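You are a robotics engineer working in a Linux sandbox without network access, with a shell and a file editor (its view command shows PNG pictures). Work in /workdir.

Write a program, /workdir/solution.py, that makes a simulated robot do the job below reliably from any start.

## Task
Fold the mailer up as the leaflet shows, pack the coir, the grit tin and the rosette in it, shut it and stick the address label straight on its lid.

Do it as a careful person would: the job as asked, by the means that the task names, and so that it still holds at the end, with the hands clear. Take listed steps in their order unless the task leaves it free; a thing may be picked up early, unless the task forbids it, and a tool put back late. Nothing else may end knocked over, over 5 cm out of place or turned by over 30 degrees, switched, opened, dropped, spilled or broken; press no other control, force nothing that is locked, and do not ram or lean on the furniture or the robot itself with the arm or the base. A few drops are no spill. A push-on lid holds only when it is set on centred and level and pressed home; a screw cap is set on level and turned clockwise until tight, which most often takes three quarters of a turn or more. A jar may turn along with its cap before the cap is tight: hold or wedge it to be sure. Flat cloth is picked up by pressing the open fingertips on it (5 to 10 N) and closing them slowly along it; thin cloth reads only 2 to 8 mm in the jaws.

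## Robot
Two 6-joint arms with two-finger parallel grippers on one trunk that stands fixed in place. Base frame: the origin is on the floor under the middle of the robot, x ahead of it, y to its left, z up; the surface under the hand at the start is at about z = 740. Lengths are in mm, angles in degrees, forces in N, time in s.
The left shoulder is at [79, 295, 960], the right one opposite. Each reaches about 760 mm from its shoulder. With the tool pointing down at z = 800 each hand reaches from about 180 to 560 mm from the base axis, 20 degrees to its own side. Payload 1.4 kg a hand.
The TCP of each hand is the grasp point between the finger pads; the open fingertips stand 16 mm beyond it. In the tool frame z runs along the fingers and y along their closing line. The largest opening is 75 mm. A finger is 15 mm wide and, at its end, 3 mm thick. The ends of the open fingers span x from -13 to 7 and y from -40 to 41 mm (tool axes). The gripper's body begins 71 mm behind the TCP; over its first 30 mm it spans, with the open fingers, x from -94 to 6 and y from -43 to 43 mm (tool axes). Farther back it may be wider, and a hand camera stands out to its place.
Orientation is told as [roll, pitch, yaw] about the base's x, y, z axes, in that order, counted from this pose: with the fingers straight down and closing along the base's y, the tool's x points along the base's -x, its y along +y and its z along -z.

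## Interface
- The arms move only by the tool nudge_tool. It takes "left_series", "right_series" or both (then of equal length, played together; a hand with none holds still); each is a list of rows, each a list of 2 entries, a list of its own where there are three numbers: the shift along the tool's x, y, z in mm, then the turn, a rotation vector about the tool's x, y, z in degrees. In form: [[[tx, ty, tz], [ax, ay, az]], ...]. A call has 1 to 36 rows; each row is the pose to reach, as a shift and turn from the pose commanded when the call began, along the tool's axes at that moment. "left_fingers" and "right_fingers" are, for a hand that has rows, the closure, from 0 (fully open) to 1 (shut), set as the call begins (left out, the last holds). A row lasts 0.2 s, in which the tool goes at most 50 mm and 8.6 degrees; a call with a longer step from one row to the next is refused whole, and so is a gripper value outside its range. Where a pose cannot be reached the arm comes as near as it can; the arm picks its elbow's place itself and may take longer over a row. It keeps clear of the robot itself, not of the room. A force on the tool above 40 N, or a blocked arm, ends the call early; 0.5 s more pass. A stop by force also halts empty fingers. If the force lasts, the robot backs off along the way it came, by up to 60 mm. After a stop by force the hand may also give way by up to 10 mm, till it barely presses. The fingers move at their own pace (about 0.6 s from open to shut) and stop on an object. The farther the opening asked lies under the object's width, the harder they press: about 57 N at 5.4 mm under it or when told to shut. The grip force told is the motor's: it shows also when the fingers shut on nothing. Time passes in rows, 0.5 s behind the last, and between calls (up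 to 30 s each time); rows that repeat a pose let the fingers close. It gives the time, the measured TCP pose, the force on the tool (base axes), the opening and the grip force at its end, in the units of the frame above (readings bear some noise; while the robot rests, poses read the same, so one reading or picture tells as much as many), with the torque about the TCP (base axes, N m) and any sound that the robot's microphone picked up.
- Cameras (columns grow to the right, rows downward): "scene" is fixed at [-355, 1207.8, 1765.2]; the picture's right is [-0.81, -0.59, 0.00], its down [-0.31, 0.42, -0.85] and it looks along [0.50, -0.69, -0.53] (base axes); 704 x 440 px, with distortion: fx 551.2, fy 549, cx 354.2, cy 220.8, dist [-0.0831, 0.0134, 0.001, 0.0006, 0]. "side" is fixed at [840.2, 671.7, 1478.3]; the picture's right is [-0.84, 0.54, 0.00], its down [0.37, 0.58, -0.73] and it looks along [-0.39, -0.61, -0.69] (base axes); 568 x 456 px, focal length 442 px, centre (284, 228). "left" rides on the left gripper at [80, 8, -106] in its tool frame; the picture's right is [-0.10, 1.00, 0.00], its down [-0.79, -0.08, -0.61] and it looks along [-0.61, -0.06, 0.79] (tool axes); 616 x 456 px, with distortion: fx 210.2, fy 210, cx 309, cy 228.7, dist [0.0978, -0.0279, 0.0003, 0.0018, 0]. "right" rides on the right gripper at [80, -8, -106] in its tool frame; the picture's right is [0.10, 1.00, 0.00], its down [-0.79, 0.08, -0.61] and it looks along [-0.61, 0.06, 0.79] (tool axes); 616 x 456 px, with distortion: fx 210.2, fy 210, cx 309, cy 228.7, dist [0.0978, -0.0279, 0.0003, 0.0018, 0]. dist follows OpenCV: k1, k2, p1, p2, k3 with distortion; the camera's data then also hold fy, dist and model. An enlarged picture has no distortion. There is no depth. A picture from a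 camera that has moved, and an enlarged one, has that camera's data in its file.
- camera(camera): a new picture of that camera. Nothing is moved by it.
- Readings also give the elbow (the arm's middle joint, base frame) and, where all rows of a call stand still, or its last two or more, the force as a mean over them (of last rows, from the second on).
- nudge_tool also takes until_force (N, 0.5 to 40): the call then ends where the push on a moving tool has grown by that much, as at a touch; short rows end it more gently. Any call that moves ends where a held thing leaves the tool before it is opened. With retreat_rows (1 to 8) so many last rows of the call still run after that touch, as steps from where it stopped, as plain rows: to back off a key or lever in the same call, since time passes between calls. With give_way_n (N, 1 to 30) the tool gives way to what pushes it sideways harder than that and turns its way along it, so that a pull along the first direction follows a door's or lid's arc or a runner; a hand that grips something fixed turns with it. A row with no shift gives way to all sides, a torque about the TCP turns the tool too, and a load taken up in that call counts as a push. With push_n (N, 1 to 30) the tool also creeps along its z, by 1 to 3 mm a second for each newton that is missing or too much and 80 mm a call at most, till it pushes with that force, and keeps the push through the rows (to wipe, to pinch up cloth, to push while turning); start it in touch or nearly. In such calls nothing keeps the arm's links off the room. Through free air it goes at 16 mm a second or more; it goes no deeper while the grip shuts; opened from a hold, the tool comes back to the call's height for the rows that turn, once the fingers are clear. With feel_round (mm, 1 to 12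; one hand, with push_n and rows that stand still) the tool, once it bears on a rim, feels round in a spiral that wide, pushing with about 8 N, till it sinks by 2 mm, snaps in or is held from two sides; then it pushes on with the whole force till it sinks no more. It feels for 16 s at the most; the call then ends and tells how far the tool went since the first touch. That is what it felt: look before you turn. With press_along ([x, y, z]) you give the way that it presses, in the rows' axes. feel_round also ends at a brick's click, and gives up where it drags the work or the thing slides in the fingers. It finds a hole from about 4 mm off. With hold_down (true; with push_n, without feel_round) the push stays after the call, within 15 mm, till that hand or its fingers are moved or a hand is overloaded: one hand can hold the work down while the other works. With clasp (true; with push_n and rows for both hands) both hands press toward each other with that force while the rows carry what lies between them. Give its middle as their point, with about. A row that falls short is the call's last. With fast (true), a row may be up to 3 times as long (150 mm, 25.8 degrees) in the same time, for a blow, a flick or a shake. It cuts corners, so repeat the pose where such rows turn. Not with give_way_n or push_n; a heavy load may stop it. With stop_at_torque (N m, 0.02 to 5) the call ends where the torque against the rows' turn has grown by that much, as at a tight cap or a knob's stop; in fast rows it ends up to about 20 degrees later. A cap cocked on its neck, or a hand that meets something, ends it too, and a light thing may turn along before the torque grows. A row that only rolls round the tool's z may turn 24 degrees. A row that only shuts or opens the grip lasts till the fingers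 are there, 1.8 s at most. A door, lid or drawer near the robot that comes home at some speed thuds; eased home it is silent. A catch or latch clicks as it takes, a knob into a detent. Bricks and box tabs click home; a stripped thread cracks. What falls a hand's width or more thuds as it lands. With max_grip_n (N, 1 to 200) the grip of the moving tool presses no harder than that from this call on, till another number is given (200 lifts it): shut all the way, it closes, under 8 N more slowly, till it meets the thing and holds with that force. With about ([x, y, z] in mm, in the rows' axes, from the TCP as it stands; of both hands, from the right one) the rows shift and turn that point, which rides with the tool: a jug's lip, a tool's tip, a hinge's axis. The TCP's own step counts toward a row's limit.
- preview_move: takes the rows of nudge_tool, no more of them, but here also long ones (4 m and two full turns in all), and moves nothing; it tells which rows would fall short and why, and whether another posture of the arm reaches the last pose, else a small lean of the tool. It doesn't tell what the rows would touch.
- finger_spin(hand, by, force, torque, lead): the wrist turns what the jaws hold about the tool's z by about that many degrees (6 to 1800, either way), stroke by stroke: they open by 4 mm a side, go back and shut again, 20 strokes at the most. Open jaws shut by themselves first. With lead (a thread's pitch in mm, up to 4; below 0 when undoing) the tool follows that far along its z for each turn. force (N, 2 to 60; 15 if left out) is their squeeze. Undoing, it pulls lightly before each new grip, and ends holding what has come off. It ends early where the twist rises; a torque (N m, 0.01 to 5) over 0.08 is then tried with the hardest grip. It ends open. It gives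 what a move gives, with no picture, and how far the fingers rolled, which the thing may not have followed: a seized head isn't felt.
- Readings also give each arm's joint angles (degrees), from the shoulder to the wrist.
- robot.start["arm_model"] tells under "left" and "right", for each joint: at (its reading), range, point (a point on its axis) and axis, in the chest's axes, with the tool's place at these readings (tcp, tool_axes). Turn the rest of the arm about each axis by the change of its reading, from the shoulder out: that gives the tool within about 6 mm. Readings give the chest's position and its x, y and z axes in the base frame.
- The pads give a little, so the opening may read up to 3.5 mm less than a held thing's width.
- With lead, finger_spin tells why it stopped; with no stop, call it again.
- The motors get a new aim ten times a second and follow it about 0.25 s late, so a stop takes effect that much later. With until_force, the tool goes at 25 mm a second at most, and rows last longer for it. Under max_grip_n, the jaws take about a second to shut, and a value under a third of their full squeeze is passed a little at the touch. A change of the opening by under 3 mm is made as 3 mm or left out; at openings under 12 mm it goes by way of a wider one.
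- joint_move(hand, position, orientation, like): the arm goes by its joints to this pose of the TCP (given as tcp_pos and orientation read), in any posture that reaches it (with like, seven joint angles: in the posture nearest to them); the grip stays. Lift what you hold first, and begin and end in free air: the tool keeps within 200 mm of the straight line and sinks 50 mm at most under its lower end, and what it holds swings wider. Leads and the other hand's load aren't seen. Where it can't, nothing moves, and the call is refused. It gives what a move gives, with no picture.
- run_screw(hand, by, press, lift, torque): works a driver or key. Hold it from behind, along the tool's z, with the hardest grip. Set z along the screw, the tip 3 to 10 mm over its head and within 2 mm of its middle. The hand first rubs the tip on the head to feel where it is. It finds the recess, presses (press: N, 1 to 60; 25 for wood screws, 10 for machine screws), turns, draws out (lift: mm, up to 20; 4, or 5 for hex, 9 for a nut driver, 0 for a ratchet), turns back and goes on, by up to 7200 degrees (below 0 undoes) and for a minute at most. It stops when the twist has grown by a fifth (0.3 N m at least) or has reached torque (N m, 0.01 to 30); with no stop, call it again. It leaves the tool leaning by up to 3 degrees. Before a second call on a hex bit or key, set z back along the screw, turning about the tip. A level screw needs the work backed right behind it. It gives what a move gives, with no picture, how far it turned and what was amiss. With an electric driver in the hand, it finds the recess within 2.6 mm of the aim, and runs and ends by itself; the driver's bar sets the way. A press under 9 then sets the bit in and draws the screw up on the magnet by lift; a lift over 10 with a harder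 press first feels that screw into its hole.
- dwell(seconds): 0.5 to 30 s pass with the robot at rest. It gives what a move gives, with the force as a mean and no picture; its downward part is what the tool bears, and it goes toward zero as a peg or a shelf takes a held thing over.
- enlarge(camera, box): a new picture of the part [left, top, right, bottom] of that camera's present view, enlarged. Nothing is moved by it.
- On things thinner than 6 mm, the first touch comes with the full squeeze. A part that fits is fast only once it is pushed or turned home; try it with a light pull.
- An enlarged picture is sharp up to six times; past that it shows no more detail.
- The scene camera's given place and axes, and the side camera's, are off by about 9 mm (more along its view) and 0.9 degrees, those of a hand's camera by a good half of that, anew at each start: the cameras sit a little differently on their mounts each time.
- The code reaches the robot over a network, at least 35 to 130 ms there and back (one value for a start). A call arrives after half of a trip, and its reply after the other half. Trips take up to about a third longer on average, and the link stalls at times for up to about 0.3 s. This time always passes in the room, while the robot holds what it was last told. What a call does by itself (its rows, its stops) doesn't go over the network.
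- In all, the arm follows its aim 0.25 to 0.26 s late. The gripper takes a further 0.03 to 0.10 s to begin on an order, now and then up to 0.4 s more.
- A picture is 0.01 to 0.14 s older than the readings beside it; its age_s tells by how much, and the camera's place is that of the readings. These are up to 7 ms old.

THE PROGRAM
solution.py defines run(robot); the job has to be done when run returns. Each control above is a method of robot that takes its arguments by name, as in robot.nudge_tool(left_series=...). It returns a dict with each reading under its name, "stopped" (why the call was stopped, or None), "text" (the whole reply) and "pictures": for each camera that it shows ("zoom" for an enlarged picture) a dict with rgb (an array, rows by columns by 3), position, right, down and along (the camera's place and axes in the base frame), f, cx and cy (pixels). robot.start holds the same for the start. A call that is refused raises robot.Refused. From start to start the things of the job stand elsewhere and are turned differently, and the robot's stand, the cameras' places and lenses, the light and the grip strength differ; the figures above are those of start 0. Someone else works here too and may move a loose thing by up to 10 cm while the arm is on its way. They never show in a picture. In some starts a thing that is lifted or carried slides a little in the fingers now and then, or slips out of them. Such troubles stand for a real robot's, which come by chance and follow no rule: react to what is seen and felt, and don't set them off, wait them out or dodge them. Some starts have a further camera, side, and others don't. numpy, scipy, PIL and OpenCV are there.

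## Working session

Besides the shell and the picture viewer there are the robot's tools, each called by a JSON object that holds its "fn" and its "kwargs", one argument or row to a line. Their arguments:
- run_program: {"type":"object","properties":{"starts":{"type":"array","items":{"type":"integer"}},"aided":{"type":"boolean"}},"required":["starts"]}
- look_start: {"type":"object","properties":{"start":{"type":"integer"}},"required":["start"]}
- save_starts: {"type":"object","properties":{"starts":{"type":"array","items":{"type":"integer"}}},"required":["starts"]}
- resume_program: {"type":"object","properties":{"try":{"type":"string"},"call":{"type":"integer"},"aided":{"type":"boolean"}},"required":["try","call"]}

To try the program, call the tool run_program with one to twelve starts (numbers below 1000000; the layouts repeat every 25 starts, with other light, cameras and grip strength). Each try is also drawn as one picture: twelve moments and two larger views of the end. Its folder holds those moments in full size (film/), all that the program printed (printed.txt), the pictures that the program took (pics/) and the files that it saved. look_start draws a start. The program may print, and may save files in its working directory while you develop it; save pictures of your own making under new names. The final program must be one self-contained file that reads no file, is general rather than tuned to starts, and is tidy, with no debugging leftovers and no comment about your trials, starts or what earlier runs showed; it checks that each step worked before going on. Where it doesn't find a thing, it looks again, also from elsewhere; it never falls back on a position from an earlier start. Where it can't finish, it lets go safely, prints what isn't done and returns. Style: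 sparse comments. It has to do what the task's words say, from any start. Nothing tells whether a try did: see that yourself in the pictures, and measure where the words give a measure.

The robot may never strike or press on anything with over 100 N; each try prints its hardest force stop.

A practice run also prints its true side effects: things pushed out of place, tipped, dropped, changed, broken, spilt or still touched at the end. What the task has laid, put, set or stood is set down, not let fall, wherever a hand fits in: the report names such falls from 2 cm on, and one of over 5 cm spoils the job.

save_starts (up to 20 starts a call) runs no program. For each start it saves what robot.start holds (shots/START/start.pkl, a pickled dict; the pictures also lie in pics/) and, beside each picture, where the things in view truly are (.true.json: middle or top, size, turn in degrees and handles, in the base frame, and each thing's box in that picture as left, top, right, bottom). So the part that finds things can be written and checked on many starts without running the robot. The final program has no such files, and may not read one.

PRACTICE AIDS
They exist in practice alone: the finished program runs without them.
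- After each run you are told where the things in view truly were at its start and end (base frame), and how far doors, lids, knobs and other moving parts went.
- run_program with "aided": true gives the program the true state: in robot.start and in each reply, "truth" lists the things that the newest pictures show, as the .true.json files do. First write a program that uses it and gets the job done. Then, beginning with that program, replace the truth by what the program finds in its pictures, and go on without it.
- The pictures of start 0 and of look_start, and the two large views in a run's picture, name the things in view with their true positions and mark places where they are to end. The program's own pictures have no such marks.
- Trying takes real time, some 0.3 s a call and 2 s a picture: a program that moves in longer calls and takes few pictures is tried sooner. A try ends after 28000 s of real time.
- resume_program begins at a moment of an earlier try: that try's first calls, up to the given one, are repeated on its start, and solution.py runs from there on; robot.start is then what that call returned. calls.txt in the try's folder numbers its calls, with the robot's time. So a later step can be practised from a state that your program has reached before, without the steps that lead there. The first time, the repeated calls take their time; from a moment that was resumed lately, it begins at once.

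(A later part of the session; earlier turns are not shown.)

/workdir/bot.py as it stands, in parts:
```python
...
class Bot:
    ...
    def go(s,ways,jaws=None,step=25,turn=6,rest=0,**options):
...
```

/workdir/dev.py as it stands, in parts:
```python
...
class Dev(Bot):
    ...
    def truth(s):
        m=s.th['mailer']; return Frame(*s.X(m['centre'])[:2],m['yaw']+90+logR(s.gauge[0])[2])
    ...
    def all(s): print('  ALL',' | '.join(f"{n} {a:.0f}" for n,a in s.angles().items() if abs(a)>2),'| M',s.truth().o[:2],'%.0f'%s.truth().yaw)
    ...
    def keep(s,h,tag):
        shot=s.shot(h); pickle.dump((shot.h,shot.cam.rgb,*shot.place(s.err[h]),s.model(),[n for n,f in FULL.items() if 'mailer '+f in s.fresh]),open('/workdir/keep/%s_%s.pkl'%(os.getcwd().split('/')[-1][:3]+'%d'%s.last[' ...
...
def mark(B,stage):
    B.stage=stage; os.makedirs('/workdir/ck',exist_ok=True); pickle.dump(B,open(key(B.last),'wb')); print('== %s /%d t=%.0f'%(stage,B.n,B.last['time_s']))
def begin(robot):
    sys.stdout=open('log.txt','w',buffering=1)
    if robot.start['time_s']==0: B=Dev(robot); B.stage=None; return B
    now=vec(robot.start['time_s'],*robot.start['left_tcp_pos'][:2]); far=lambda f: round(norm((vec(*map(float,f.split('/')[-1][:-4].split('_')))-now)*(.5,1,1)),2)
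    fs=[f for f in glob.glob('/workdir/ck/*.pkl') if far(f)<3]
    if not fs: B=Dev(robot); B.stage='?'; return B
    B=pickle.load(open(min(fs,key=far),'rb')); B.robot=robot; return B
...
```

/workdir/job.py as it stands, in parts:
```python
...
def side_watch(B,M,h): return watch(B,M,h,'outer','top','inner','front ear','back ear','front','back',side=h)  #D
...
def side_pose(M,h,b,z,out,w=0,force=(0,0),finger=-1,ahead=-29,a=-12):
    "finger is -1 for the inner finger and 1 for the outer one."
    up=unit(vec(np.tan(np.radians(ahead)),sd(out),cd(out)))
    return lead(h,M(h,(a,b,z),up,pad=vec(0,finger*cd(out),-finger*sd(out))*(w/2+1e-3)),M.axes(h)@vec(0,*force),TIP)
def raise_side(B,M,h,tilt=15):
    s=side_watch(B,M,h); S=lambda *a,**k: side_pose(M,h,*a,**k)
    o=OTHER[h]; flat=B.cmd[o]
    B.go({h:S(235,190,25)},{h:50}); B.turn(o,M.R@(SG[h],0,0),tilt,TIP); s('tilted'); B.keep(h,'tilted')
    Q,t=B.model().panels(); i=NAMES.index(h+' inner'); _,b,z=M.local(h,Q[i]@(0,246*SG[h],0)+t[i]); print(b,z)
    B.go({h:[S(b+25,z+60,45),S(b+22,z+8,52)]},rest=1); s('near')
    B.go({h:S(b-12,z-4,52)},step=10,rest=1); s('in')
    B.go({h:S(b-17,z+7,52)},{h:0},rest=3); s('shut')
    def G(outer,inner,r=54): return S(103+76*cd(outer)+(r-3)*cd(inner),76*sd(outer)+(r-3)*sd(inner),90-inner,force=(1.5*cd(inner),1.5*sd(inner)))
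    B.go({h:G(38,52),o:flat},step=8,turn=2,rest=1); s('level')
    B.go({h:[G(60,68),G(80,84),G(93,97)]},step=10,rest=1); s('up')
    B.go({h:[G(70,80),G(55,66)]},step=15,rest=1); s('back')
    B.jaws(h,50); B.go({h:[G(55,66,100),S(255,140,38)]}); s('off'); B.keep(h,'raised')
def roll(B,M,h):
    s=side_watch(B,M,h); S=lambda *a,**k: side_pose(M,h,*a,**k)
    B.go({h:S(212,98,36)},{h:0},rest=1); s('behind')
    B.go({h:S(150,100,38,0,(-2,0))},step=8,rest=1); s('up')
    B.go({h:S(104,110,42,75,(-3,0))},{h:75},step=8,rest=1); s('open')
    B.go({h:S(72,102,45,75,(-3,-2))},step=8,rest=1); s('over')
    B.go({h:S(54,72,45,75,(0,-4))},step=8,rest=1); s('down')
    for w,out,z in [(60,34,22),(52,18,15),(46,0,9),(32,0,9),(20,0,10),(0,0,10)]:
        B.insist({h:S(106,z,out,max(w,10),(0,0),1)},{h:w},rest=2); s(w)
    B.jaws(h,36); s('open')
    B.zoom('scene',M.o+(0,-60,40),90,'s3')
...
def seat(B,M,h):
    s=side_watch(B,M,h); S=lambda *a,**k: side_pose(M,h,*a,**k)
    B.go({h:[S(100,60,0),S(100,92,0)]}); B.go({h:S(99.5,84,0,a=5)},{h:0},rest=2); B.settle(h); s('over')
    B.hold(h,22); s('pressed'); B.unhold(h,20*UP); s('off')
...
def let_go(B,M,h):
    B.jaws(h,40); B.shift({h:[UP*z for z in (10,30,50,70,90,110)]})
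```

```bash
cd /workdir; cat core.py; cat steps.py
```

```text
import sys, os
import numpy as np, cv2
from PIL import Image
from scipy.spatial.transform import Rotation as Rot
np.set_printoptions(precision=1,suppress=True,linewidth=170)
from lib0 import R0,ori2R,R2ori,rv,logR,unit,sd,cd,SG,LIM,fk,ik,toolR,KP,tolog,extra,proj,CAM
L,R='left','right'
OTHER={L:R,R:L}
UP=np.array([0,0,1.]); TIP=np.array([1,0,16.]); EDGE=np.array([7,0,16.])
def vec(*v): return np.array(v,float)
def lean(ta=0,tb=0):
    "direction from the fingertip to the wrist for a lean away from the robot (ta) and outward (tb)"
    return unit([np.tan(np.radians(ta)),np.tan(np.radians(tb)),1])
def slant(el,az):
    "the same from an elevation and an azimuth counted from outward toward the lid"
    return vec(cd(el)*sd(az),cd(el)*cd(az),sd(el))
class Frame:
    def __init__(s,x,y,yaw,z=740.):
        s.o=vec(x,y,z); s.yaw=yaw; s.R=rv([0,0,yaw])
    def axes(s,h): return s.R*[1,SG[h],1]
    def __call__(s,h,tip,up=UP,cam=(-1,0,0),at=TIP,pad=None):
        A=s.axes(h); T=toolR(-A@up,A@vec(*cam)); p=s.o+A@vec(*tip)-T@at
        if pad is not None:
            d=A@vec(*pad); p=p-T[:,1]*np.sign(T[:,1]@d)*np.linalg.norm(d)
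        return p,T
    def local(s,h,X): return s.axes(h).T@(X-s.o)
class Bot:
    def __init__(s,robot):
        s.r=robot; s.last=robot.start; s.cmd={}; s.th={}; s.pressed={}; s.note(robot.start)
        for h in SG: s.sync(h)
    def note(s,r):
        if 'left_tcp_pos' in r: s.last=r
        for t in r.get('truth',[]): s.th[t['name']]=t
        s.fresh={t['name'] for t in r.get('truth',[])}
        return r
    def pose(s,h): return np.array(s.last[h+'_tcp_pos']),ori2R(s.last[h+'_orientation'])
    def tip(s,h,at=TIP): p,T=s.pose(h); return p+T@at
    def F(s,h): return np.array(s.last.get(h+'_mean force',s.last[h+'_wrist_force']))
    def width(s,h): return s.last[h+'_grip_width']
    def sync(s,*hs):
        for h in hs: s.cmd[h]=s.pose(h)
    def level(s,*hs):
        for h in hs: s.cmd[h]=(np.r_[s.cmd[h][0][:2],s.pose(h)[0][2]],s.cmd[h][1])
    def send(s,rows,jaws={},**kw):
        N=len(next(iter(rows.values())))
        for i in range(0,N,36):
            a=dict(kw)
            for h in rows:
                p0,T0=s.cmd[h]
                a[h+'_series']=[[(T0.T@(p-p0)).round(3).tolist(),logR(T0.T@T).round(3).tolist()] for p,T in rows[h][i:i+36]]
                if h in jaws: a[h+'_fingers']=1-jaws[h]/75
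                if 'along' in kw: a['press_along']=(T0.T@unit(a.pop('along'))).round(4).tolist()
            r=s.note(s.r.nudge_tool(**a))
            for h in rows: s.cmd[h]=rows[h][i:i+36][-1]
            if 'out of reach' in r['text']: print('  SHORT',extra(r)[0][:5],extra(r)[0][64:170]); s.sync(*rows); break
            if r['stopped']:
                print('  STOP',r['stopped'][:120]); s.sync(*rows); break
        return r
    def go(s,ways,jaws={},step=25,turn=6,rest=0,**kw):
        ways={h:[s.cmd[h]]+(w if isinstance(w,list) else [w]) for h,w in ways.items()}
        rows={h:[] for h in ways}
        for k in range(1,max(len(w) for w in ways.values())):
            seg={h:(w[min(k-1,len(w)-1)],w[min(k,len(w)-1)]) for h,w in ways.items()}
            n=max(int(np.ceil(max(np.linalg.norm(b[0]-a[0])/step,np.linalg.norm(logR(a[1].T@b[1]))/turn,1e-3))) for a,b in seg.values())
            for h,(a,b) in seg.items():
                d=logR(a[1].T@b[1])
                rows[h]+=[(a[0]+(b[0]-a[0])*i/n,a[1]@rv(d*i/n)) for i in range(1,n+1)]
        return s.send({h:w+w[-1:]*rest for h,w in rows.items()},jaws,**kw)
    def shift(s,ways,jaws={},**kw):
        return s.send({h:[(s.cmd[h][0]+d,s.cmd[h][1]) for d in ds] for h,ds in ways.items()},jaws,**kw)
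    def settle(s,goals,tries=2,tol=1.2):
        for i in range(tries):
            e={h:g[0]-s.pose(h)[0] for h,g in goals.items()}
            if max(np.linalg.norm(v) for v in e.values())<tol: break
            s.shift({h:[v*min(.8,12/np.linalg.norm(v))]*2 for h,v in e.items()})
        for h,g in goals.items(): s.cmd[h]=(np.array(g[0]),s.cmd[h][1])
    def turn(s,h,axis,angle,at,step=3,jaws={},rest=1,**kw):
        p,T=s.cmd[h]; c=p+T@at; n=int(abs(angle)/step)+1
        Rs=[rv(axis*angle*min(1,i/n)) for i in range(1,n+1+rest)]
        return s.send({h:[(c+Q@(p-c),Q@T) for Q in Rs]},jaws,**kw)
    def give(s,h,F,at=TIP):
        "command shift that makes a fingertip push with the force F"
        P,A,T=fk(h,np.array(s.last[h+'_joint angles'])[[0,1,3,4,5,6]])
        J=np.cross(A,(P[6]+T@at-P[:6])/1000).T
        return 1000*J@((J.T@vec(*F))/KP)
    def feel(s,h,force=8):
        "lowers the hand till it stands on something"
        for rows in (5,3,3,3,3,3):
            z=s.tip(h)[2]; s.shift({h:[0*UP]*rows},push_n=force,along=-UP)
            if z-s.tip(h)[2]<1 or s.F(h)[2]>force+1: return True
    def hold(s,h,force=22,brace=0*UP):
        s.feel(h); s.pressed[h]=0*UP; more=force-8
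        for i in range(3):
            g=s.give(h,-UP*more+brace*(i==0)); n=int(np.linalg.norm(g)/8)+1; s.pressed[h]=s.pressed[h]+g
            s.shift({h:[g*min(1,i/n) for i in range(1,n+2)]})
            more=force+2-s.F(h)[2]
            if more<5: break
    def unhold(s,h,up=50*UP):
        g=s.pressed.pop(h,0*UP); s.shift({h:[-g/2,-g,-g]+[-g+up*i/3 for i in (1,2,3,3)]}); s.sync(h)
    # development aids
    def pic(s,cam,name=None):
        p=s.note(s.r.camera(camera=cam))['pictures'][cam]
        if name: Image.fromarray(p['rgb']).save(name+'.png')
        return p
    def zoom(s,cam,X,w,name):
        if not hasattr(s,'cams'): s.cams=dict(s.r.start.get('pictures',{}))
        if cam not in s.cams: s.cams[cam]=s.pic(cam)
        c=proj(s.cams[cam],X); H,W=s.cams[cam]['rgb'].shape[:2]
        h=w*H/W; x=np.clip(c[0],w,W-w); y=np.clip(c[1],h,H-h)
        p=s.note(s.r.enlarge(camera=cam,box=[int(x-w),int(y-h),int(x+w),int(y+h)]))['pictures']['zoom']
        Image.fromarray(p['rgb']).save(name+'.png'); return p
    def truth(s):
        m=s.th['mailer']; return Frame(m['centre'][0],m['centre'][1],m['yaw']+90)
    def st(s,M,tag,h,*names,at=EDGE):
        m=s.th['mailer']; d=M.R.T@(np.array(m['centre'])-M.o)
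        A=' '.join('%s=%s'%(''.join(w[0] for w in n.split()),'%.0f'%s.th['mailer '+n]['now'] if 'mailer '+n in s.fresh else '?') for n in names)
        print(tag,h[0],M.local(h,s.tip(h,at)).round(),'F',s.F(h).round(),'w%.0f'%s.width(h),'oF%.0f'%s.F(OTHER[h])[2],A,'u',np.degrees(np.arcsin(M.axes(h).T@-s.pose(h)[1][:,2])).round().astype(int)[:2],*([np.array(s.last[h+'_joint angles'])[[0,1,3,4,5,6]].round().astype(int)] if getattr(s,'q',0) else []),'M %.0f %.0f %.0f r%.0f t%.0f'%(*d,m['yaw']+90-M.yaw,m['tilt']))
    def all(s):
        m=s.th['mailer']
        print('  ALL',' | '.join(f"{n[7:]} {t['now']:.0f}" for n,t in s.th.items() if 'now' in t and abs(t['now'])>2 and n in s.fresh),'| M',m['centre'],m['yaw']+90,m['tilt'])
def lead(h,pose,F,at=EDGE):
    "the command that brings a fingertip to this pose against the force F"
    P,A,T=fk(h,ik(h,*pose)[0]); J=np.cross(A,(P[6]+T@at-P[:6])/1000).T
    return pose[0]+1000*J@((J.T@F)/KP),pose[1]
from core import *
def drag(B,M,T,pts=(10,135,0)):
    at=lambda F,h,z: (F(h,vec(*pts)+UP*z)[0]+(F.R@R0-R0)@TIP,R0)
    B.go({h:[at(M,h,70),at(M,h,14)] for h in SG},{h:0 for h in SG},rest=1)
    for h in SG: B.feel(h)
    goal={h:B.pose(h)[0]+at(T,h,0)[0]-at(M,h,0)[0] for h in SG}
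    for i in range(4):
        d={h:(goal[h]-B.pose(h)[0])*[1,1,0] for h in SG}; far=max(np.linalg.norm(v) for v in d.values())
        if far<4: break
        n=int(far/12)+1
        B.shift({h:[d[h]*min(1,i/n) for i in range(1,n+2)] for h in SG},push_n=6); B.st(T,'drag',L,at=TIP)
    B.sync(L,R); B.shift({h:[UP*z for z in (4,15,40,70,70)] for h in SG}); B.sync(L,R); B.st(T,'up',L,at=TIP)
def hinge(a,b,th,r,rw=0,e=0):
    "a point of the lid assembly and its axes, with the back wall at th degrees"
    rh=vec(cd(th),0,sd(th)); n=vec(-sd(th),0,cd(th)); w=vec(0,cd(e),0)+n*sd(e)
    return vec(a,b,1.5)+r*rh+rw*w,rh,n,w
def wing_pose(M,wall,lid,e,inc=0,rw=56,d=(0,0,0),r=69):
    p,rh,n,w=hinge(64+69*cd(wall),93,lid,r,rw,e)
    return M(L,p+UP*69*sd(wall)+d,w*cd(inc)+rh*sd(inc),-rh,vec(-3,0,-2))
def pinch_wing(B,M,e=35):
    s=lambda t: B.st(M,t,L,'left lid wing','lid','back wall')
    G=lambda *a,**k: wing_pose(M,*a,**k)
    B.go({L:[G(0,0,e,d=(0,34,70)),G(0,0,e,d=(0,32,3))]},{L:46},rest=1); B.settle({L:G(0,0,e,d=(0,32,0))}); s('set')
    B.go({L:G(0,0,e)},step=8,rest=1); s('in')
    B.go({L:G(0,0,e)},{L:0},rest=4); s('shut')
def carry(B,M,ahead=80):
    s=lambda t: B.st(M,t,L,'left lid wing','lid','back wall','left back ear')
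    G=lambda th,e,inc=0,**k: wing_pose(M,th,th,e,inc,**k)
    H=lambda z: M(R,(-35,35,z),lean(-20,10),(0,1,0))
    B.go({R:[H(90),H(14)]},{R:0},rest=1); B.hold(R,22); s('held')
    B.go({L:[G(*v) for v in [(12,33),(25,30),(45,26,3),(70,20,10),(90,15,22),(70,16,20),(46,18,16)]]},step=12,rest=1); s('rest')
    B.unhold(R,30*UP); s('free')
    M=Frame(*(M.o+M.R@(ahead,0,0))[:2],M.yaw)
    B.go({L:G(46,18,16),R:H(40)},step=15); s('moved')
    B.go({R:H(14)},rest=1); B.hold(R,22); s('held')
    B.go({L:[G(*v) for v in [(70,16,22),(90,10,30),(104,0,32)]]+[G(106,0,32,d=(0,0,-10))]},step=12,rest=1); s(106)
    B.unhold(R,M.R@(-12,-10,25)); s('free')
    P=lambda a,b,z: M(R,(a,b,z),lean(-3,5),heading(0))
    B.go({R:[M(R,(-55,120,60),lean(-20,10),heading(0)),M(R,(-45,210,130),lean(-14,8),heading(0))]}); s('away')
    B.go({L:[G(125,-5,32,d=(0,0,-10)),G(144,-10,32,d=(0,0,-10))],R:P(40,220,130)},step=16,rest=1); s(142)
    return M
def flatten(B,M0):
    M=B.truth(); s=lambda t: B.st(M0,t,L,'left lid wing','lid','back wall','left back ear'); r=lambda t: B.st(M,t,R,'back wall','lid','right back ear',at=TIP)
    G=lambda wall,lid,e=-10,f=0,dz=0: lead(L,wing_pose(M,wall,lid,e,32,r=66,d=(0,0,dz)),f*M.R@(sd(lid),0,-cd(lid)))
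    P=lambda a,b,z,ta=7: M(R,(a,b,z),lean(ta,5),heading(0))
    B.go({R:[P(22,50,110,0),P(22,50,56)]},rest=1); s('on'); r('on')
    for th,f in ((142,3),(156,7),(167,6),(173,6),(178,5)):
        B.go({L:G(min(th,160),138,dz=-4),R:lead(R,P(64+57*cd(th),50,2+60*sd(th)),M.R@(-f,0,-2*f),TIP)},step=5,rest=1); r(th)
    B.go({L:[G(158,120,-3,3),G(158,102,4,4)]},step=8,rest=1); s('bent'); r('bent')
    B.zoom('scene',M.o+(40,0,60),130,'s1')
    B.go({L:[G(155,130,-6),G(140,132,-8,0,-5)],R:[B.cmd[R],P(20,50,60)]},step=12); s('eased')
    B.go({R:[P(40,70,110,0),P(90,230,130,0)]}); s('off')
    B.go({L:[G(120,100,2,0,-4),G(94,70,12,0,-3)]},step=12,rest=1); s('up')
    p,T=B.cmd[L]; B.go({L:(p,T)},{L:36},rest=2); B.go({L:(p-T[:,2]*45,T)},step=15,rest=1); s('off')
    B.zoom('scene',M.o+(40,0,60),130,'s2')
def wing_pry(B,M):
    s=lambda t: B.st(M,t,L,'left lid wing','lid',at=TIP)
    pry(B,M,L,(206,154),(0,-1,0),(-1,0,0),side=.28,angle=36,s=s)
def pry(B,M,h,edge,d,cam,side=0,angle=40,s=lambda t:0,wait=0,force=24,grip=9,w=75):
    "one fingertip pins the card at a crease, the other squeezes the flap's edge, and the hand rolls the flap up"
    d=vec(*d); up=unit(UP-d*.1+vec(*cam)*side)
    W=lambda z: M(h,vec(*edge,z)-d*8,up,cam,TIP,pad=-d*w/2)
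    B.go({h:[W(100),W(12)]},{h:w},rest=1)
    d=M.axes(h)@d; ax=np.cross(UP,d); k=np.sign(B.cmd[h][1][:,1]@d); outer,inner=TIP-(0,w/2*k,0),TIP+(0,w/2*k,0)
    B.feel(h); s('down'); p0=B.pose(h)[0]
    B.shift({h:[d*min(24,5*i) for i in range(1,8)]},push_n=3,along=-UP); s('slid')
    B.shift({h:[-d*(18-(B.pose(h)[0]-p0)@d)]*2},push_n=3,along=-UP); s('eased')
    B.shift({h:[0*UP]*5},push_n=force,along=-UP); s('pressed')
    for i in range(12):
        share=.5-np.array(B.last[h+'_moment'])@ax/(w/1000*B.F(h)[2]); print(' %.2f'%share,end='')
        if share>.6: break
        B.turn(h,ax,1.2,outer,push_n=force,along=-UP,rest=1)
    B.shift({h:[0*UP]*6},{h:0},push_n=force,along=-UP,max_grip_n=grip); s('shut')
    if B.width(h)<62: raise SystemExit('missed')
    B.turn(h,ax,angle,inner,step=3,push_n=force,along=-UP); s('roll')
    if wait: B.note(B.r.dwell(seconds=wait)); s('wait')
    B.shift({h:[0*UP]*2},{h:75},max_grip_n=200); s('open')
    B.sync(h); B.shift({h:[(UP-d*.4)*z for z in (4,8,12,25,40)]}); B.sync(h); s('off')
def front_pose(M,th,r,f,ta,tb=12,az=35,b=42):
    n=vec(sd(th),0,cd(th))
    return lead(L,M(L,vec(-64-r*cd(th),b,1.5+r*sd(th))-n*3,lean(ta,tb),heading(az),EDGE),M.R@n*f)
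def front_push(B,M):
    s=lambda t: B.st(M,t,L,'front wall','back wall','left front ear')
    W=lambda a,z,fa=0,fz=0,tb=15: lead(L,M(L,(a,40,z),lean(-18,tb),heading(0),EDGE,pad=(-15,0,0)),M.R@(fa,0,fz))
    H=lambda a,z: M(R,(a,25,z),lean(-3,14),heading(0))
    B.go({L:[W(-125,100),W(-144,60),W(-144,8)],R:[H(-30,130),H(5,80),H(19,14)]},{L:30,R:0},rest=1); B.settle({L:W(-144,3)}); s('near')
    B.hold(R,26); B.st(M,'held',R,'back wall',at=TIP)
    B.go({L:W(-130,2,5)},step=6,rest=1); s('under')
    B.go({L:[W(*v) for v in [(-126,15,6,3),(-117,27,6,3,18),(-97,35,6,3,24),(-76,44,6.5,2,30)]]},step=6,rest=1); s('up')
    B.go({L:[W(-105,50,0,0,24),W(-112,80),W(-138,75)]},step=15); s('out')
    P=lambda *a,**k: front_pose(M,*a,**k)
    B.go({L:[P(25,85,0,-24,az=0),P(28,72,0,-24,az=0)]},{L:0},rest=1); s('behind')
    for w in [[(40,58,2,-25,12,5),(65,52,5,-30,12,15),(90,50,6,-36,12,25)],[(120,51,6,-38)],[(140,52,10,-38)],[(150,53,20,-36)],[(158,53,25,-34)],[(164,53,25,-34)]]:
        B.go({L:[P(*v) for v in w]},step=6,rest=1); s(w[-1][0])
    B.zoom('scene',M.o+(0,0,40),130,'s1')
    B.go({L:[P(150,53,8,-36),P(130,53,0,-38),P(90,55,0,-36,12,25),P(60,80,0,-30,12,10),P(70,140,0,-20,12,0)]},step=15,rest=1); s('off')
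    B.unhold(R,M.R@(-15,0,100)); s('free')
    B.zoom('scene',M.o+(0,0,40),130,'s2')
def heading(c): return vec(sd(c),cd(c),0)
def ear_pose(M,h,e,eps,r,wall=78,z=32,off=4,c=205,ta=-6,tb=12,F=0):
    "e is -1 for a front ear and 1 for a back ear"
    n=vec(-e*cd(eps),-sd(eps),0); p=vec(e*(64+z/np.tan(np.radians(wall))-r*sd(eps)),100+r*cd(eps),z)-n*off
    return lead(h,M(h,p,lean(ta,tb),heading(c),vec(4,0,16)),M.axes(h)@n*F)
def hold_pose(M,h,z): return M(h,(10,10,z),lean(-8,30),heading(-20))
def ears(B,M,h,which=((-1,'front'),(1,'back'))):
    o=OTHER[h]
    B.go({h:M(h,(-90,165,130),lean(-6,8),heading(205)),o:[hold_pose(M,o,130),hold_pose(M,o,14)]},{h:0,o:0},rest=1); B.hold(o,26)
    for e,n in which:
        s=lambda t: B.st(M,t,h,'%s %s ear'%(h,n),n+' wall',at=vec(4,0,16))
        c=198 if e<0 else 190
        P=lambda eps,r,off=4,F=2,z=36: ear_pose(M,h,e,eps,r,78,z,off,c,-6-max(0,e)*eps/13,8+eps/10,F)
        B.go({h:[P(0,52,22,0,100),P(0,50,22,0)] if e<0 else [P(20,80,-20,0,85),P(0,82,42,0,85),P(0,80,42,0),P(0,52,42,0),P(0,50,10,0)]},rest=1)
        B.go({h:[P(*v) for v in [(20,48),(45,46),(70,45),(90,44),(120,44),(150,44)]]},step=8,rest=1); s('in')
        B.go({h:[P(110,44,4,0),P(70,48,8,0),P(55,55,12,0),P(55,55,12,0,90)]},step=15,rest=1); s('off')
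    B.zoom('scene',M.o+(0,0,40),130,'s'+h)
    B.unhold(o,110*UP)
def mid_hold(M,h,z): return M(h,(-25,35,z),lean(-10,12))
def side_pose(M,h,b,z,tb,w=0,F=(0,0),k=-1,ta=-15,a=-12):
    "k is -1 for the inner finger and 1 for the outer one"
    up=unit(vec(0,sd(tb),cd(tb))+(np.tan(np.radians(ta)),0,0))
    return lead(h,M(h,(a,b,z),up,at=TIP,pad=vec(0,k*cd(tb),-k*sd(tb))*(w/2+1e-3)),M.axes(h)@vec(0,*F),TIP)
def watch(B,M,h,side=None):
    side=side or h
    def s(t,h=h):
        B.st(M,t,h,side+' outer wall',side+' wall top',side+' inner wall',side+' front ear',side+' back ear','front wall','back wall',at=TIP)
        e=[e for e in extra(B.last) if 'stop' not in e]
        if e: print('    ',e)
    return s
def hold_ears(B,M,h):
    s=watch(B,M,h); S=lambda b,z,a=8: side_pose(M,h,b,z,0,ta=-34,a=a)
    B.go({h:[S(170,100,-10),S(106,90,-5),S(106,40,6),S(106,14)]},{h:46},rest=1); B.settle({h:S(106,10)}); s('over')
    B.go({h:S(100,10)},{h:20},rest=1); B.shift({h:[0*UP]*2},{h:0}); s('shut')
def side_wall(B,M,h,tilt=7):
    s=watch(B,M,h); S=lambda *a,**k: side_pose(M,h,*a,ta=-29,**k)
    o=OTHER[h]; ax=M.R@(SG[h],0,0); flat=B.cmd[o]
    B.turn(o,ax,tilt,TIP); s('tilted')
    B.go({h:[S(200,150,20),S(272,90,30),S(275,22,30)]},{h:0},rest=1); s('near')
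    B.go({h:[S(230,22,32),S(228,34,32,0,(-3,1))]},step=8,rest=1); s('under')
    B.go({h:[S(*v) for v in [(218,48,32,0,(-3,1)),(200,66,35,0,(-2,1))]],o:flat},step=8,turn=2,rest=1); s('up'); need(B,h+' outer wall',4)
    B.shift({h:[0*UP]*2},{h:75}); s('open')
    B.go({h:[S(*v) for v in [(140,103,38,75,(-2,0)),(104,113,42,75,(-3,0)),(72,102,45,75,(-3,-2))]]},step=8,rest=1); s('over')
    B.go({h:S(54,72,45,75,(0,-4))},step=8,rest=1); s('down')
    for w,tb in [(60,36),(45,27),(30,16),(18,6),(0,0)]:
        B.go({h:S(105,24,tb,max(w,10),(-4,0),1)},{h:w},rest=2,max_grip_n=30); s(w)
def need(B,name,least):
    if 'mailer '+name in B.fresh and B.th['mailer '+name]['now']<least: raise SystemExit('FAILED '+name)
def side_pry(B,M,h):
    s=lambda t: B.st(M,t,h,h+' outer wall',h+' wall top',h+' inner wall',at=TIP)
    pry(B,M,h,(-32,250),(0,-1,0),(-1,0,0),side=.1,angle=38,s=s)
def front_pry(B,M):
    s=lambda t: B.st(M,t,L,'front wall',at=TIP)
    pry(B,M,L,(-133.5,22),(1,0,0),(0,1,0),side=.12,angle=34,s=s)
def park(B,*hs):
    B.go({h:[(B.cmd[h][0]*[1,1,0]+UP*max(900,B.cmd[h][0][2]),B.cmd[h][1]),(vec(300,SG[h]*300,930),R0)] for h in hs},step=40,turn=8)

def wall_grip(M,h,th,r=46,inc=0,b=58,d=(0,0,0)):
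    w=vec(-cd(th),0,sd(th)); return M(h,vec(-64,b,1.5)+r*w+d,w*cd(inc)+vec(0,sd(inc),0),heading(0))
def front_grip(B,M,h,e=47,w=60,inc=22,b=50):
    s=lambda t: B.st(M,t,h,'front wall','back wall',at=TIP)
    W=lambda a,z: M(h,(a,b,z),vec(-cd(e)*cd(inc),sd(inc),sd(e)*cd(inc)),heading(0),pad=vec(-sd(e),0,-cd(e))*w/2)
    B.go({h:[wall_grip(M,h,70,160,inc,b),W(-154,60),W(-154,30)]},{h:w}); B.go({h:W(-154,18)},step=6,rest=1); s('over')
    B.feel(h,5); s('down'); d=M.R@(1,0,0); ax=M.R@(0,1,0)
    B.level(h); B.shift({h:[2*UP]*2+[d*min(32,6*i)+2*UP for i in range(1,8)]}); s('slid')
    B.shift({h:[UP*z for z in (2,4,6,6,6)]},{h:0}); s('shut')
    if B.width(h)<1: raise SystemExit('missed')
    B.turn(h,ax,90-e,TIP+(0,0,62),step=4,push_n=3,along=-UP); s('up')
    B.turn(h,ax,42-90,TIP+(0,0,62),step=5,push_n=3,along=-UP); s('back'); B.level(h)
    B.shift({h:[0*UP]*2},{h:24}); s('open')
    B.shift({h:[M.R@(cd(42),0,-sd(42))*r for r in (6,12,18,18)]}); s('deeper')
    B.shift({h:[0*UP]*3},{h:0}); s('shut')
    B.turn(h,ax,80-42,TIP+(0,0,48),step=4,push_n=3,along=-UP); s('up'); B.level(h)
def tow(B,h,M,T,force=3):
    "slides the box, held by a wall, from M to T"
    p,A=B.cmd[h]; Q=T.R@M.R.T
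    B.go({h:(T.o+Q@(p-M.o),Q@A)},step=15,turn=4,rest=1,push_n=force,along=-UP); B.level(h); B.st(T,'towed',h,'front wall','back wall',at=TIP)
def back_ear(B,M,h,start=-35,wall=84):
    s=lambda t: B.st(M,t,h,h+' back ear','back wall','front wall',at=vec(4,0,16))
    def P(eps,r=45,off=4,F=2,z=36):
        c,ta,tb=[np.interp(eps,[-55,0,30,60,90,120,150],v) for v in ([240,240,228,212,202,200,200],[5,-10,-20,-27,-28,-31,-35],[34,34,32,30,22,20,20])]
        return ear_pose(M,h,1,eps,r,wall,z,off,c,ta,tb,F)
    B.go({h:[P(0,110,0,0,120),P(start,92,26,0,50),P(start,90,26,0),P(start,40,24,0)]},{h:0},rest=1); s('behind')
    for w in [[(start,36),(0,34)],[(30,34),(60,35)],[(90,36),(120,38)],[(140,40),(160,42)]]:
        B.go({h:[P(*v) for v in w]},step=8,rest=1); s(w[-1][0])
    B.go({h:[P(120,44,4,0),P(85,48,8,0),P(70,55,14,0),P(70,55,14,0,90)]},step=15,rest=1); s('off')
def front_ear(B,M,h,wall=80):
    s=lambda t: B.st(M,t,h,h+' front ear','front wall','back wall',at=vec(4,0,16))
    P=lambda eps,r=45,off=4,F=2,z=36: ear_pose(M,h,-1,eps,r,wall,z,off,208,-6+max(0,eps)/25,8+max(0,eps)/12,F)
    B.go({h:[P(0,52,24,0,100),P(0,50,24,0)]},{h:0},rest=1); s('behind')
    for w in [[(20,42),(45,42),(70,42)],[(90,42),(120,42)],[(140,44),(165,44)]]:
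        B.go({h:[P(*v) for v in w]},step=8,rest=1); s(w[-1][0])
    B.go({h:[P(120,44,4,0),P(85,48,8,0),P(70,55,14,0),P(70,55,14,0,90)]},step=15,rest=1); s('off')
def roll(B,M,h):
    s=lambda t: (B.st(M,t,h,h+' outer wall',h+' wall top',h+' inner wall',h+' front ear',h+' back ear','front wall','back wall',at=TIP),print('    ',extra(B.last)) if extra(B.last) else 0)
    S=lambda *a,**k: side_pose(M,h,*a,**k)
    for v in [(125,96,38,0,(-3,0)),(100,92,40,0,(-5,0)),(88,88,40,0,(-7,-3)),(81,78,40,0,(-5,-7)),(80,68,40,0,(-2,-9)),(81,60,40,0,(0,-9))]:
        B.go({h:S(*v)},step=5,rest=1); s(v[:2])
    B.go({h:S(81,60,40,60,(0,-9))},{h:60},rest=1); s('open')
    for w,tb,z in [(50,32,22),(36,20,26),(22,8,26),(0,0,24)]:
        B.go({h:S(106,z,tb,max(w,10),(0,0),1)},{h:w},rest=2); s(w)
    B.shift({h:[0*UP]*3},{h:30}); s('open')
def stand_back(B,M,h):
    s=lambda t: B.st(M,t,h,'back wall','lid',h+' lid wing',h+' back ear','front wall',at=TIP)
    P=lambda a,b=130,z=138: M(h,(a,b,z),slant(40,0),(0,0,-1))
    B.go({h:[P(40,200,140),P(122,195),P(122)]},{h:0},rest=1); s('behind')
    B.go({h:P(48)},step=10,rest=1); s('pushed')
    B.go({h:[P(85),P(85,200)]},step=15,rest=1); s('off')
```

```bash
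cd /workdir; cat model.py; cat lg cat.py lint.py; ./lg 112; ls runs | tail -15; ls keep ck
```

```text
from core import *
from scipy.spatial import ConvexHull
# flat outlines (a,b) for the left half; name: parent, hinge point, hinge axis, polygon
def sym(P): return P+[(a,-b) for a,b in P[::-1]]
PARTS={
 'base':(None,None,None,sym([(-64,103),(64,103)])),
 'front':('base',(-64,0),(0,1,0),sym([(-133.5,100),(-64,100)])),
 'back':('base',(64,0),(0,-1,0),sym([(64,100),(133,100)])),
 'lid':('back',(133,0),(0,-1,0),sym([(133,93),(258,93)])),
 'tuck':('lid',(258,0),(0,-1,0),sym([(258,87),(300,87),(312,83),(318,75),(320,64)]))}
for s,k in ((1,'L'),(-1,'R')):
    m=lambda P:[(a,s*b) for a,b in P]
    PARTS.update({
    'fe'+k:('front',(0,s*100),(s,0,0),m([(-67,100),(-67,157),(-71,161),(-116,161),(-128.5,136),(-131,100)])),
    'be'+k:('back',(0,s*100),(s,0,0),m([(67,100),(67,157),(71,161),(116,161),(128.5,136),(131,100)])),
    'wing'+k:('lid',(0,s*93),(s,0,0),m([(136,93),(136,100),(143,118),(160,137),(188,154),(230,154),(251,93)])),
    'outer'+k:('base',(0,s*103),(s,0,0),m([(-67,103),(67,103),(67,172),(-67,172)])),
    'top'+k:('outer'+k,(0,s*172),(s,0,0),m([(-63,172),(63,172),(63,179),(-63,179)])),
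    'inner'+k:('top'+k,(0,s*179),(s,0,0),m([(-62,179),(62,179),(58.5,247),(-58.5,247)]))})
def place(name,A):
    par,p,ax,_=PARTS[name]
    if par is None: return np.eye(3),vec(0,0,1.5)
    Rp,tp=place(par,A); Rk=rv(vec(*ax)*A.get(name,A.get(name[:-1],0))); p=vec(*p,0)
    return Rp@Rk,tp+Rp@(p-Rk@p)
_g={}
def grid(name):
    if name not in _g:
        P=np.array(PARTS[name][3],np.float32); lo,hi=P.min(0),P.max(0)
        G=[(a,b) for a in np.arange(lo[0],hi[0],4) for b in np.arange(lo[1],hi[1],4) if cv2.pointPolygonTest(P,(float(a),float(b)),False)>0]
        for u,v in zip(P,np.roll(P,1,0)): G+=list(np.linspace(u,v,int(np.linalg.norm(u-v)/2)+2))
        _g[name]=np.c_[np.array(G),np.zeros(len(G))]
    return _g[name]
def cloud(name,A): Rk,t=place(name,A); return grid(name)@Rk.T+t
def box(x,y,z): return np.array([(a,b,c) for a in x for b in y for c in z],float)
def pieces(w):
    y=w/2; out={}
    for s,k in ((1,'+'),(-1,'-')):
        a=[(7,0,16),(7,2.5,16),(-5,0,16),(-5,2.5,16),(7,0,-10),(7,7.5,-10),(-26,0,-10),(-26,7.5,-10)]
        b=[(7,0,-10),(7,7.5,-10),(-26,0,-10),(-26,7.5,-10),(7,0,-52),(7,24,-52),(-52,16,-33),(-52,0,-33),(-72,0,-52),(-72,24,-52)]
        out['tip'+k]=(np.array(a,float)+(0,y,0))*(1,s,1); out['fin'+k]=(np.array(b,float)+(0,y,0))*(1,s,1)
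        out['root'+k]=(box((-98,7),(0,24),(-62,-52))+(0,y,0))*(1,s,1)
    out['body']=box((-97,5),(-42,42),(-87,-62)); out['cam']=box((70,100),(-23,23),(-125,-95)); out['stalk']=box((-14,85),(-8,8),(-150,-120))
    out['neck']=box((-74,-14),(-30,30),(-200,-87)); out['motor']=box((-110,-14),(-30,30),(-200,-140))
    return out
_h={}
def clear(pose,w,A,M,names=None,lim=12):
    if w not in _h: _h[w]={k:ConvexHull(P).equations for k,P in pieces(w).items()}
    p,T=pose; res=[]
    for n in names or PARTS:
        X=(cloud(n,A)@M.R.T+M.o-p)@T
        d={k:(X@E[:,:3].T+E[:,3]).max(1).min()-1.5 for k,E in _h[w].items()}
        res+=[(v,n,k) for k,v in d.items() if v<lim]
    return sorted(res)
def report(tag,h,pose,w,A,M,lim=12):
    q,m=ik(h,*pose); X=np.concatenate(list(pieces(w).values()))@pose[1].T+pose[0]; Y=(X-M.o)@M.axes(h)
    low=X[X[:,2]<850]; l75=Y[Y[:,2]<80]
    seen=set(); c=['ARM/%s %.0f'%(n,v) for v,n in wrist(h,pose,A,M) if v<lim+8][:1]
    for v,n,k in clear(pose,w,A,M,lim=lim):
        if (n,k[:3]) not in seen: seen.add((n,k[:3])); c.append('%s/%s %.0f'%(n,k,v))
    print(tag,'m%.0f'%m,q.round().astype(int),'z%.0f x%.0f b%.0f'%(Y[:,2].min(),low[:,0].min() if len(low) else 999,l75[:,1].max() if len(l75) else 0),' '.join(c))
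_s={}
def skin(w):
    if w not in _s:
        out={}
        for k,P in pieces(w).items():
            H=ConvexHull(P); G=[]
            for a,b,c in P[H.simplices]:
                n=int(max(np.linalg.norm(b-a),np.linalg.norm(c-a))/9)+1
                G+=[a+(b-a)*i/n+(c-a)*j/n for i in range(n+1) for j in range(n+1-i)]
            out[k]=np.unique(np.round(G),axis=0)
        _s[w]=(np.concatenate(list(out.values())),np.concatenate([[k]*len(v) for k,v in out.items()]))
    return _s[w]
def gap(pa,wa,pb,wb):
    from scipy.spatial import cKDTree
    (A,na),(Bq,nb)=skin(wa),skin(wb)
    d,j=cKDTree(Bq@pb[1].T+pb[0]).query(A@pa[1].T+pa[0]); i=d.argmin()
    return round(d[i]),str(na[i]),str(nb[j[i]])
def balls(h,pose):
    v=[28,-48,-26,54,-4,52,42,-89,44]
    q,m=ik(h,*pose); P,A,T=fk(h,q); x4=A[4]*SG[h]; z4=unit(P[3]-P[4]); p=pose[0]; S=[]
    def cap(a,b,rad,n): S.extend(np.r_[a+(b-a)*t,rad] for t in np.linspace(0,1,n))
    cap(P[2],P[3],v[0],10); cap(P[3],P[3]+x4*v[1]-z4*v[2],v[3],3); cap(P[4]+x4*v[4],P[4]+x4*v[5],v[6],4); cap(p+T@(-44,0,-166),p+T@(-44,0,v[7]),v[8],4)
    return np.array(S)
def arms(pl,pr):
    A,Bq=balls(L,pl),balls(R,pr)
    return round((np.linalg.norm(A[:,None,:3]-Bq[:,:3],axis=-1)-A[:,3:]-Bq[:,3]).min())
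def wrist(h,pose,A,M,names=('lid','tuck','wingL','wingR')):
    S=balls(h,pose)[:17]; out=[]
    for n in names:
        X=cloud(n,A)@M.R.T+M.o
        out.append(((np.linalg.norm(X[:,None]-S[:,:3],axis=-1)-S[:,3]+6).min(),n))
    return sorted(out)
#!/bin/bash
d=$(ls -d /workdir/runs/* | tail -1); [ -n "$1" ] && d=$(ls -d /workdir/runs/$1_*)
cat $d/log.txt | cut -c1-260; grep -A12 Traceback $d/printed.txt | tail -8; tail -1 $d/calls.txt
import sys,glob
from PIL import Image
d=sorted(glob.glob('/workdir/runs/*'))[-1] if not sys.argv[1].isdigit() else glob.glob('/workdir/runs/%s_*'%sys.argv[1])[0]
names=[a for a in sys.argv[1:] if not a.isdigit()]
fs=[f for n in names for f in sorted(glob.glob(d+'/'+n+'.png'))]
ims=[Image.open(f) for f in fs]; n=len(ims); c=1 if n==1 else 2 if n<=4 else 3 if n<=9 else 4
w=min(704,1600//c); h=int(w*max(i.size[1]/i.size[0] for i in ims))
W=Image.new('RGB',(w*c,h*((n+c-1)//c)))
for j,i in enumerate(ims): W.paste(i.resize((w,int(w*i.size[1]/i.size[0])),Image.LANCZOS),((j%c)*w,(j//c)*h))
W.save('/workdir/v/a.png'); print(d,[f.split('/')[-1] for f in fs])
import sys,symtable,builtins,importlib
for m in sys.argv[1:] or ['solution','job','bot','see']:
    mod=importlib.import_module(m)
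    def walk(t):
        for s in t.get_symbols():
            if s.is_global() and s.is_referenced() and not hasattr(mod,s.get_name()) and not hasattr(builtins,s.get_name()): print('UNDEFINED',m,t.get_name(),s.get_name())
        for c in t.get_children(): walk(c)
    walk(symtable.symtable(open(m+'.py').read(),m,'exec'))
over r [ 5 99 84] F [-5  5  1] w0 out=90 top=80 inn=99 fe=90 be=90 fro=? bac=? M 0 0 r0 t0
pressed r [ 2 99 73] F [-3  0 20] w0 out=90 top=94 inn=85 fe=90 be=90 fro=? bac=? M 0 0 r0 t0
off r [ 7 98 89] F [ 0  0 -4] w0 out=90 top=94 inn=85 fe=90 be=90 fro=? bac=? M 1 -0 r0 t0
held r [  2 100  31] F [-5  5  2] w9 out=90 top=94 inn=87 fe=90 be=90 fro=88 bac=? M 0 1 r0 t0
  ALL front 88 | back 86 | lid -4 | left front ear 84 | left back ear 76 | left wing 5 | left inner 13 | right front ear 90 | right back ear 90 | right outer 90 | right top 94 | right inner 87 | M [398.  100.9] 4
towed r [ 3 94 31] F [ 3 -5  2] w9 fro=88 bac=? M -2 9 r1 t1
== x /209 t=412
tilted l [ -9 235 194] F [-2 -2 -1] w50 out=? top=? inn=13 fe=? be=? fro=88 bac=87 M 2 -4 r-1 t14
228.75513971515883 100.63230022406663
near l [-10 251 112] F [0 0 2] w50 out=? top=0 inn=13 fe=? be=? fro=88 bac=87 M 2 -4 r-1 t14
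in l [-11 216  98] F [ 3  4 -2] w50 out=0 top=0 inn=13 fe=? be=? fro=88 bac=? M 2 -4 r0 t14
shut l [-10 211 109] F [ 2  3 -3] w2 out=2 top=3 inn=19 fe=? be=? fro=88 bac=? M 2 -4 r-1 t14
level l [ -9 199  86] F [ 3  5 -4] w2 out=22 top=7 inn=23 fe=? be=? fro=88 bac=? M 3 -4 r-1 t2
up l [ -7  94 130] F [-6  5  0] w2 out=82 top=2 inn=16 fe=89 be=? fro=? bac=? M 6 -11 r-1 t0
back l [-10 171 109] F [-3  0  2] w2 out=45 top=3 inn=19 fe=85 be=? fro=88 bac=? M 3 -7 r-1 t1
off l [ -6 260 139] F [-4 -4 -1] w50 out=? top=1 inn=16 fe=? be=? fro=88 bac=87 M 3 -7 r-1 t0
behind l [-10 211 102] F [0 1 2] w0 out=? top=1 inn=16 fe=? be=? fro=88 bac=87 M 1 -1 r0 t0
up l [-14 145 103] F [ 1  1 -1] w0 out=23 top=-1 inn=20 fe=84 be=? fro=? bac=? M 1 -2 r0 t0
open l [-12 130  88] F [0 0 3] w75 out=23 top=-1 inn=20 fe=84 be=77 fro=? bac=? M 1 -2 r0 t0
over l [-13  97  76] F [-1  1  3] w75 out=23 top=-1 inn=20 fe=84 be=77 fro=? bac=? M 1 -2 r0 t0
down l [-13  84  41] F [0 2 3] w75 out=23 top=-1 inn=20 fe=84 be=77 fro=? bac=? M 1 -2 r0 t0
60 l [-8 80 41] F [ 0  0 -4] w60 out=23 top=-1 inn=? fe=85 be=77 fro=88 bac=? M 1 -2 r0 t0
52 l [-7 80 26] F [-4  1  2] w52 out=23 top=-1 inn=? fe=86 be=77 fro=88 bac=? M 1 -2 r0 t0
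46 l [-6 82 11] F [-3  2  2] w46 out=23 top=-1 inn=? fe=86 be=77 fro=88 bac=? M 1 -2 r0 t0
32 l [-8 90  9] F [ 1 -1 -3] w32 out=23 top=-1 inn=? fe=86 be=77 fro=88 bac=? M 1 -2 r0 t0
20 l [-7 98 10] F [ 4 -3 -3] w20 out=23 top=-1 inn=20 fe=84 be=77 fro=? bac=? M 1 -2 r0 t0
0 l [ -8 101  11] F [ 4 -3  0] w2 out=23 top=-1 inn=20 fe=90 be=77 fro=? bac=? M 1 -2 r0 t0
open l [-6 99 11] F [ 3 -3 -2] w36 out=20 top=-1 inn=? fe=84 be=76 fro=88 bac=? M 1 -0 r0 t0
over l [  5 100  84] F [-4  1  1] w0 out=21 top=-1 inn=? fe=84 be=76 fro=? bac=? M -1 0 r0 t0
pressed l [15 98 20] F [ 6  0 20] w0 out=5 top=-1 inn=? fe=77 be=76 fro=? bac=87 M -1 0 r0 t0
off l [  8 102  40] F [ 0  0 -3] w0 out=12 top=-1 inn=20 fe=77 be=76 fro=? bac=? M -1 1 r0 t0
  ALL front 88 | back 87 | lid -4 | left front ear 77 | left back ear 76 | left wing 5 | left outer 12 | left inner 20 | right front ear 90 | right back ear 90 | right outer 90 | right top 93 | right inner 87 | M [385.5  73.1] 0
== x /249 t=473
249 472.7 s nudge_tool
100_start15
101_start15
102_start15
102_start3
102_start8
103_start15
104_start15
105_start15
106_start15
107_start15
108_start15
109_start15
110_start15
111_start15
112_start15
ck:
345.2_384.7_181.6.pkl
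347.0_379.7_207.0.pkl
350.5_380.5_206.7.pkl
350.6_380.0_206.2.pkl
354.4_379.6_171.8.pkl
355.8_380.1_205.3.pkl
357.8_384.8_183.2.pkl
370.9_380.8_207.4.pkl
371.0_382.7_206.0.pkl
372.2_379.9_169.2.pkl
372.9_379.8_209.3.pkl
374.4_396.2_211.1.pkl
389.5_381.0_213.6.pkl
389.6_383.4_206.4.pkl
391.8_383.4_207.3.pkl
411.8_381.4_206.6.pkl
472.7_387.0_183.6.pkl

keep:
108333_be.pkl
108347_fe.pkl
108353_tilted.pkl
108370_raised.pkl
110333_be.pkl
110347_fe.pkl
110353_tilted.pkl
110371_raised.pkl
112401_seated.pkl
112410_letgo.pkl
112415_tilted.pkl
112432_raised.pkl
112469_seated.pkl
```

```bash
cd /workdir; python3 - <<'E'
s=open('job.py').read()
i=s.index('def raise_side'); j=s.index('    B.go({h:S(104,110,42,75')
s=s[:i]+'''def raise_side(B,M,h,tilt=15):
    s=side_watch(B,M,h); S=lambda *a,**k: side_pose(M,h,*a,**k)
    o=OTHER[h]; p,T=B.cmd[o]; pivot=p+T@TIP
    def tilted(angle): Q=rv(M.R@(SG[h]*angle,0,0)); return pivot+Q@(p-pivot),Q@T
    def P(angle,outer,out,r=60,off=3,force=3):
        a=angle+outer; hinge=vec(-100+203*cd(angle),203*sd(angle))
        return S(*hinge+r*vec(cd(a),sd(a))+off*vec(sd(a),-cd(a)),out,force=force*vec(-sd(a),cd(a)))
    B.go({h:S(245,190,30)},{h:0}); B.go({o:tilted(tilt)},turn=3,rest=1); s('tilted')
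    B.go({h:[S(270,130,50),S(262,80,58)]},rest=1); s('near')
    B.go({h:P(tilt,0,62,60,10,0)},step=12,rest=1); s('under')
    for v in [(tilt,20,56),(tilt*.6,40,52),(0,62,48),(0,88,45)]:
        B.go({h:P(*v),o:tilted(v[0])},step=8,turn=3,rest=1); s(v[1])
def roll(B,M,h):
    s=side_watch(B,M,h); S=lambda *a,**k: side_pose(M,h,*a,**k)
    B.go({h:S(110,105,42,0,(-3,0))},step=8,rest=1); s('up')
'''+s[j:]
open('job.py','w').write(s)
E
cat > solution.py <<'E'
import sys; sys.path.insert(0,'/workdir')
from dev import *
from job import *
def run(robot):
    B=begin(robot); M=B.truth()
    raise_side(B,M,L); roll(B,M,L); seat(B,B.truth(),L); B.keep(L,'seated'); let_go(B,M,R); B.all()
    mark(B,'x')
E
python3 lint.py job
```

```text
(no output)
```

{"fn": "resume_program", "kwargs": {
  "try": "112_start15",
  "call": 209,
  "aided": true
}}

```text
start 15: the program ran to its end; ended at 457 s after 28 calls; force stops 0; side effects: none; picture: runs/113_start15/film.png
truly, at the start (base frame, mm): mailer middle [368.0, 19.0, 741.0], turned -91.0 degrees; coir middle [482.0, 425.0, 760.0], turned -83.0 degrees; mailer inside top [372.0, 19.0, 743.0], turned -91.0 degrees; grit tin middle [398.0, 415.0, 760.0], turned -83.0 degrees; rosette middle [315.0, 407.0, 766.0], turned -83.0 degrees; address label middle [375.0, -320.0, 815.0], turned -100.0 degrees; mailer right front ear middle [269.0, -109.0, 741.0], turned to -0.0 degrees (shut 90.0, open 0.0); mailer front wall middle [269.0, 20.0, 741.0], turned to 0.0 degrees (shut 90.0, open 0.0); mailer right outer wall middle [366.0, -119.0, 741.0], turned to 0.0 degrees (shut 90.0, open 0.0); mailer right wall top middle [365.0, -157.0, 741.0], turned to 0.0 degrees (shut 90.0, open 0.0); mailer right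 inner wall middle [365.0, -194.0, 741.0], turned to 0.0 degrees (shut 90.0, open 0.0); mailer left front ear middle [272.0, 149.0, 741.0], turned to -0.0 degrees (shut 90.0, open 0.0); mailer right back ear middle [463.0, -111.0, 741.0], turned to 0.0 degrees (shut 90.0, open 0.0); mailer back wall middle [466.0, 18.0, 741.0], turned to -0.0 degrees (shut 90.0, open 0.0); mailer left outer wall middle [369.0, 157.0, 741.0], turned to 0.0 degrees (shut 90.0, open 0.0); goods board middle [398.0, 415.0, 744.0], turned -83.0 degrees
truly, at the end (base frame, mm): mailer middle [390.0, 80.0, 741.0], turned -90.0 degrees; coir middle [482.0, 425.0, 760.0], turned -83.0 degrees; mailer inside top [394.0, 80.0, 743.0], turned -90.0 degrees; grit tin middle [398.0, 415.0, 760.0], turned -83.0 degrees; rosette middle [315.0, 407.0, 766.0], turned -83.0 degrees; address label middle [375.0, -320.0, 815.0], turned -100.0 degrees; mailer left wall top middle [390.0, 180.0, 812.0], turned to 69.5 degrees (shut 90.0, open 0.0); mailer left inner wall middle [390.0, 176.0, 779.0], turned to 109.0 degrees (shut 90.0, open 0.0); mailer left outer wall middle [390.0, 183.0, 776.0], turned to 89.9 degrees (shut 90.0, open 0.0); mailer left front ear middle [353.0, 180.0, 776.0], turned to 89.6 degrees (shut 90.0, open 0.0); mailer left back ear middle [426.0, 180.0, 776.0], turned to 89.6 degrees (shut 90.0, open 0.0); mailer right wall top middle [391.0, -20.0, 810.0], turned to 93.0 degrees (shut 90.0, open 0.0); mailer right lid wing middle [466.0, -37.0, 873.0], turned to -1.3 degrees (shut 90.0, open 0.0); mailer left lid wing middle [462.0, 198.0, 873.0], turned to 4.7 degrees (shut 90.0, open 0.0); mailer right outer wall middle [391.0, -23.0, 776.0], turned to 89.6 degrees (shut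 90.0, open 0.0); mailer right inner wall middle [391.0, -16.0, 776.0], turned to 86.4 degrees (shut 90.0, open 0.0)
truly, parts that move: mailer right front ear turns from 90 (shut) to 0 (open) degrees: -0 at the start, -0 to 90 on the way, 89.6 at the end; mailer front wall turns from 90 (shut) to 0 (open) degrees: 0 at the start, 0 to 88.4 on the way, 88.3 at the end; mailer right outer wall turns from 90 (shut) to 0 (open) degrees: 0 at the start, 0 to 90.4 on the way, 89.6 at the end; mailer right wall top turns from 90 (shut) to 0 (open) degrees: 0 at the start, 0 to 94.2 on the way, 93 at the end; mailer right inner wall turns from 90 (shut) to 0 (open) degrees: 0 at the start, 0 to 99.1 on the way, 86.4 at the end; mailer left front ear turns from 90 (shut) to 0 (open) degrees: -0 at the start, -0 to 91.4 on the way, 89.6 at the end; mailer right back ear turns from 90 (shut) to 0 (open) degrees: 0 at the start, 0 to 89.6 on the way, 89.5 at the end; mailer back wall turns from 90 (shut) to 0 (open) degrees: -0 at the start, -0 to 87 on the way, 87 at the end
```

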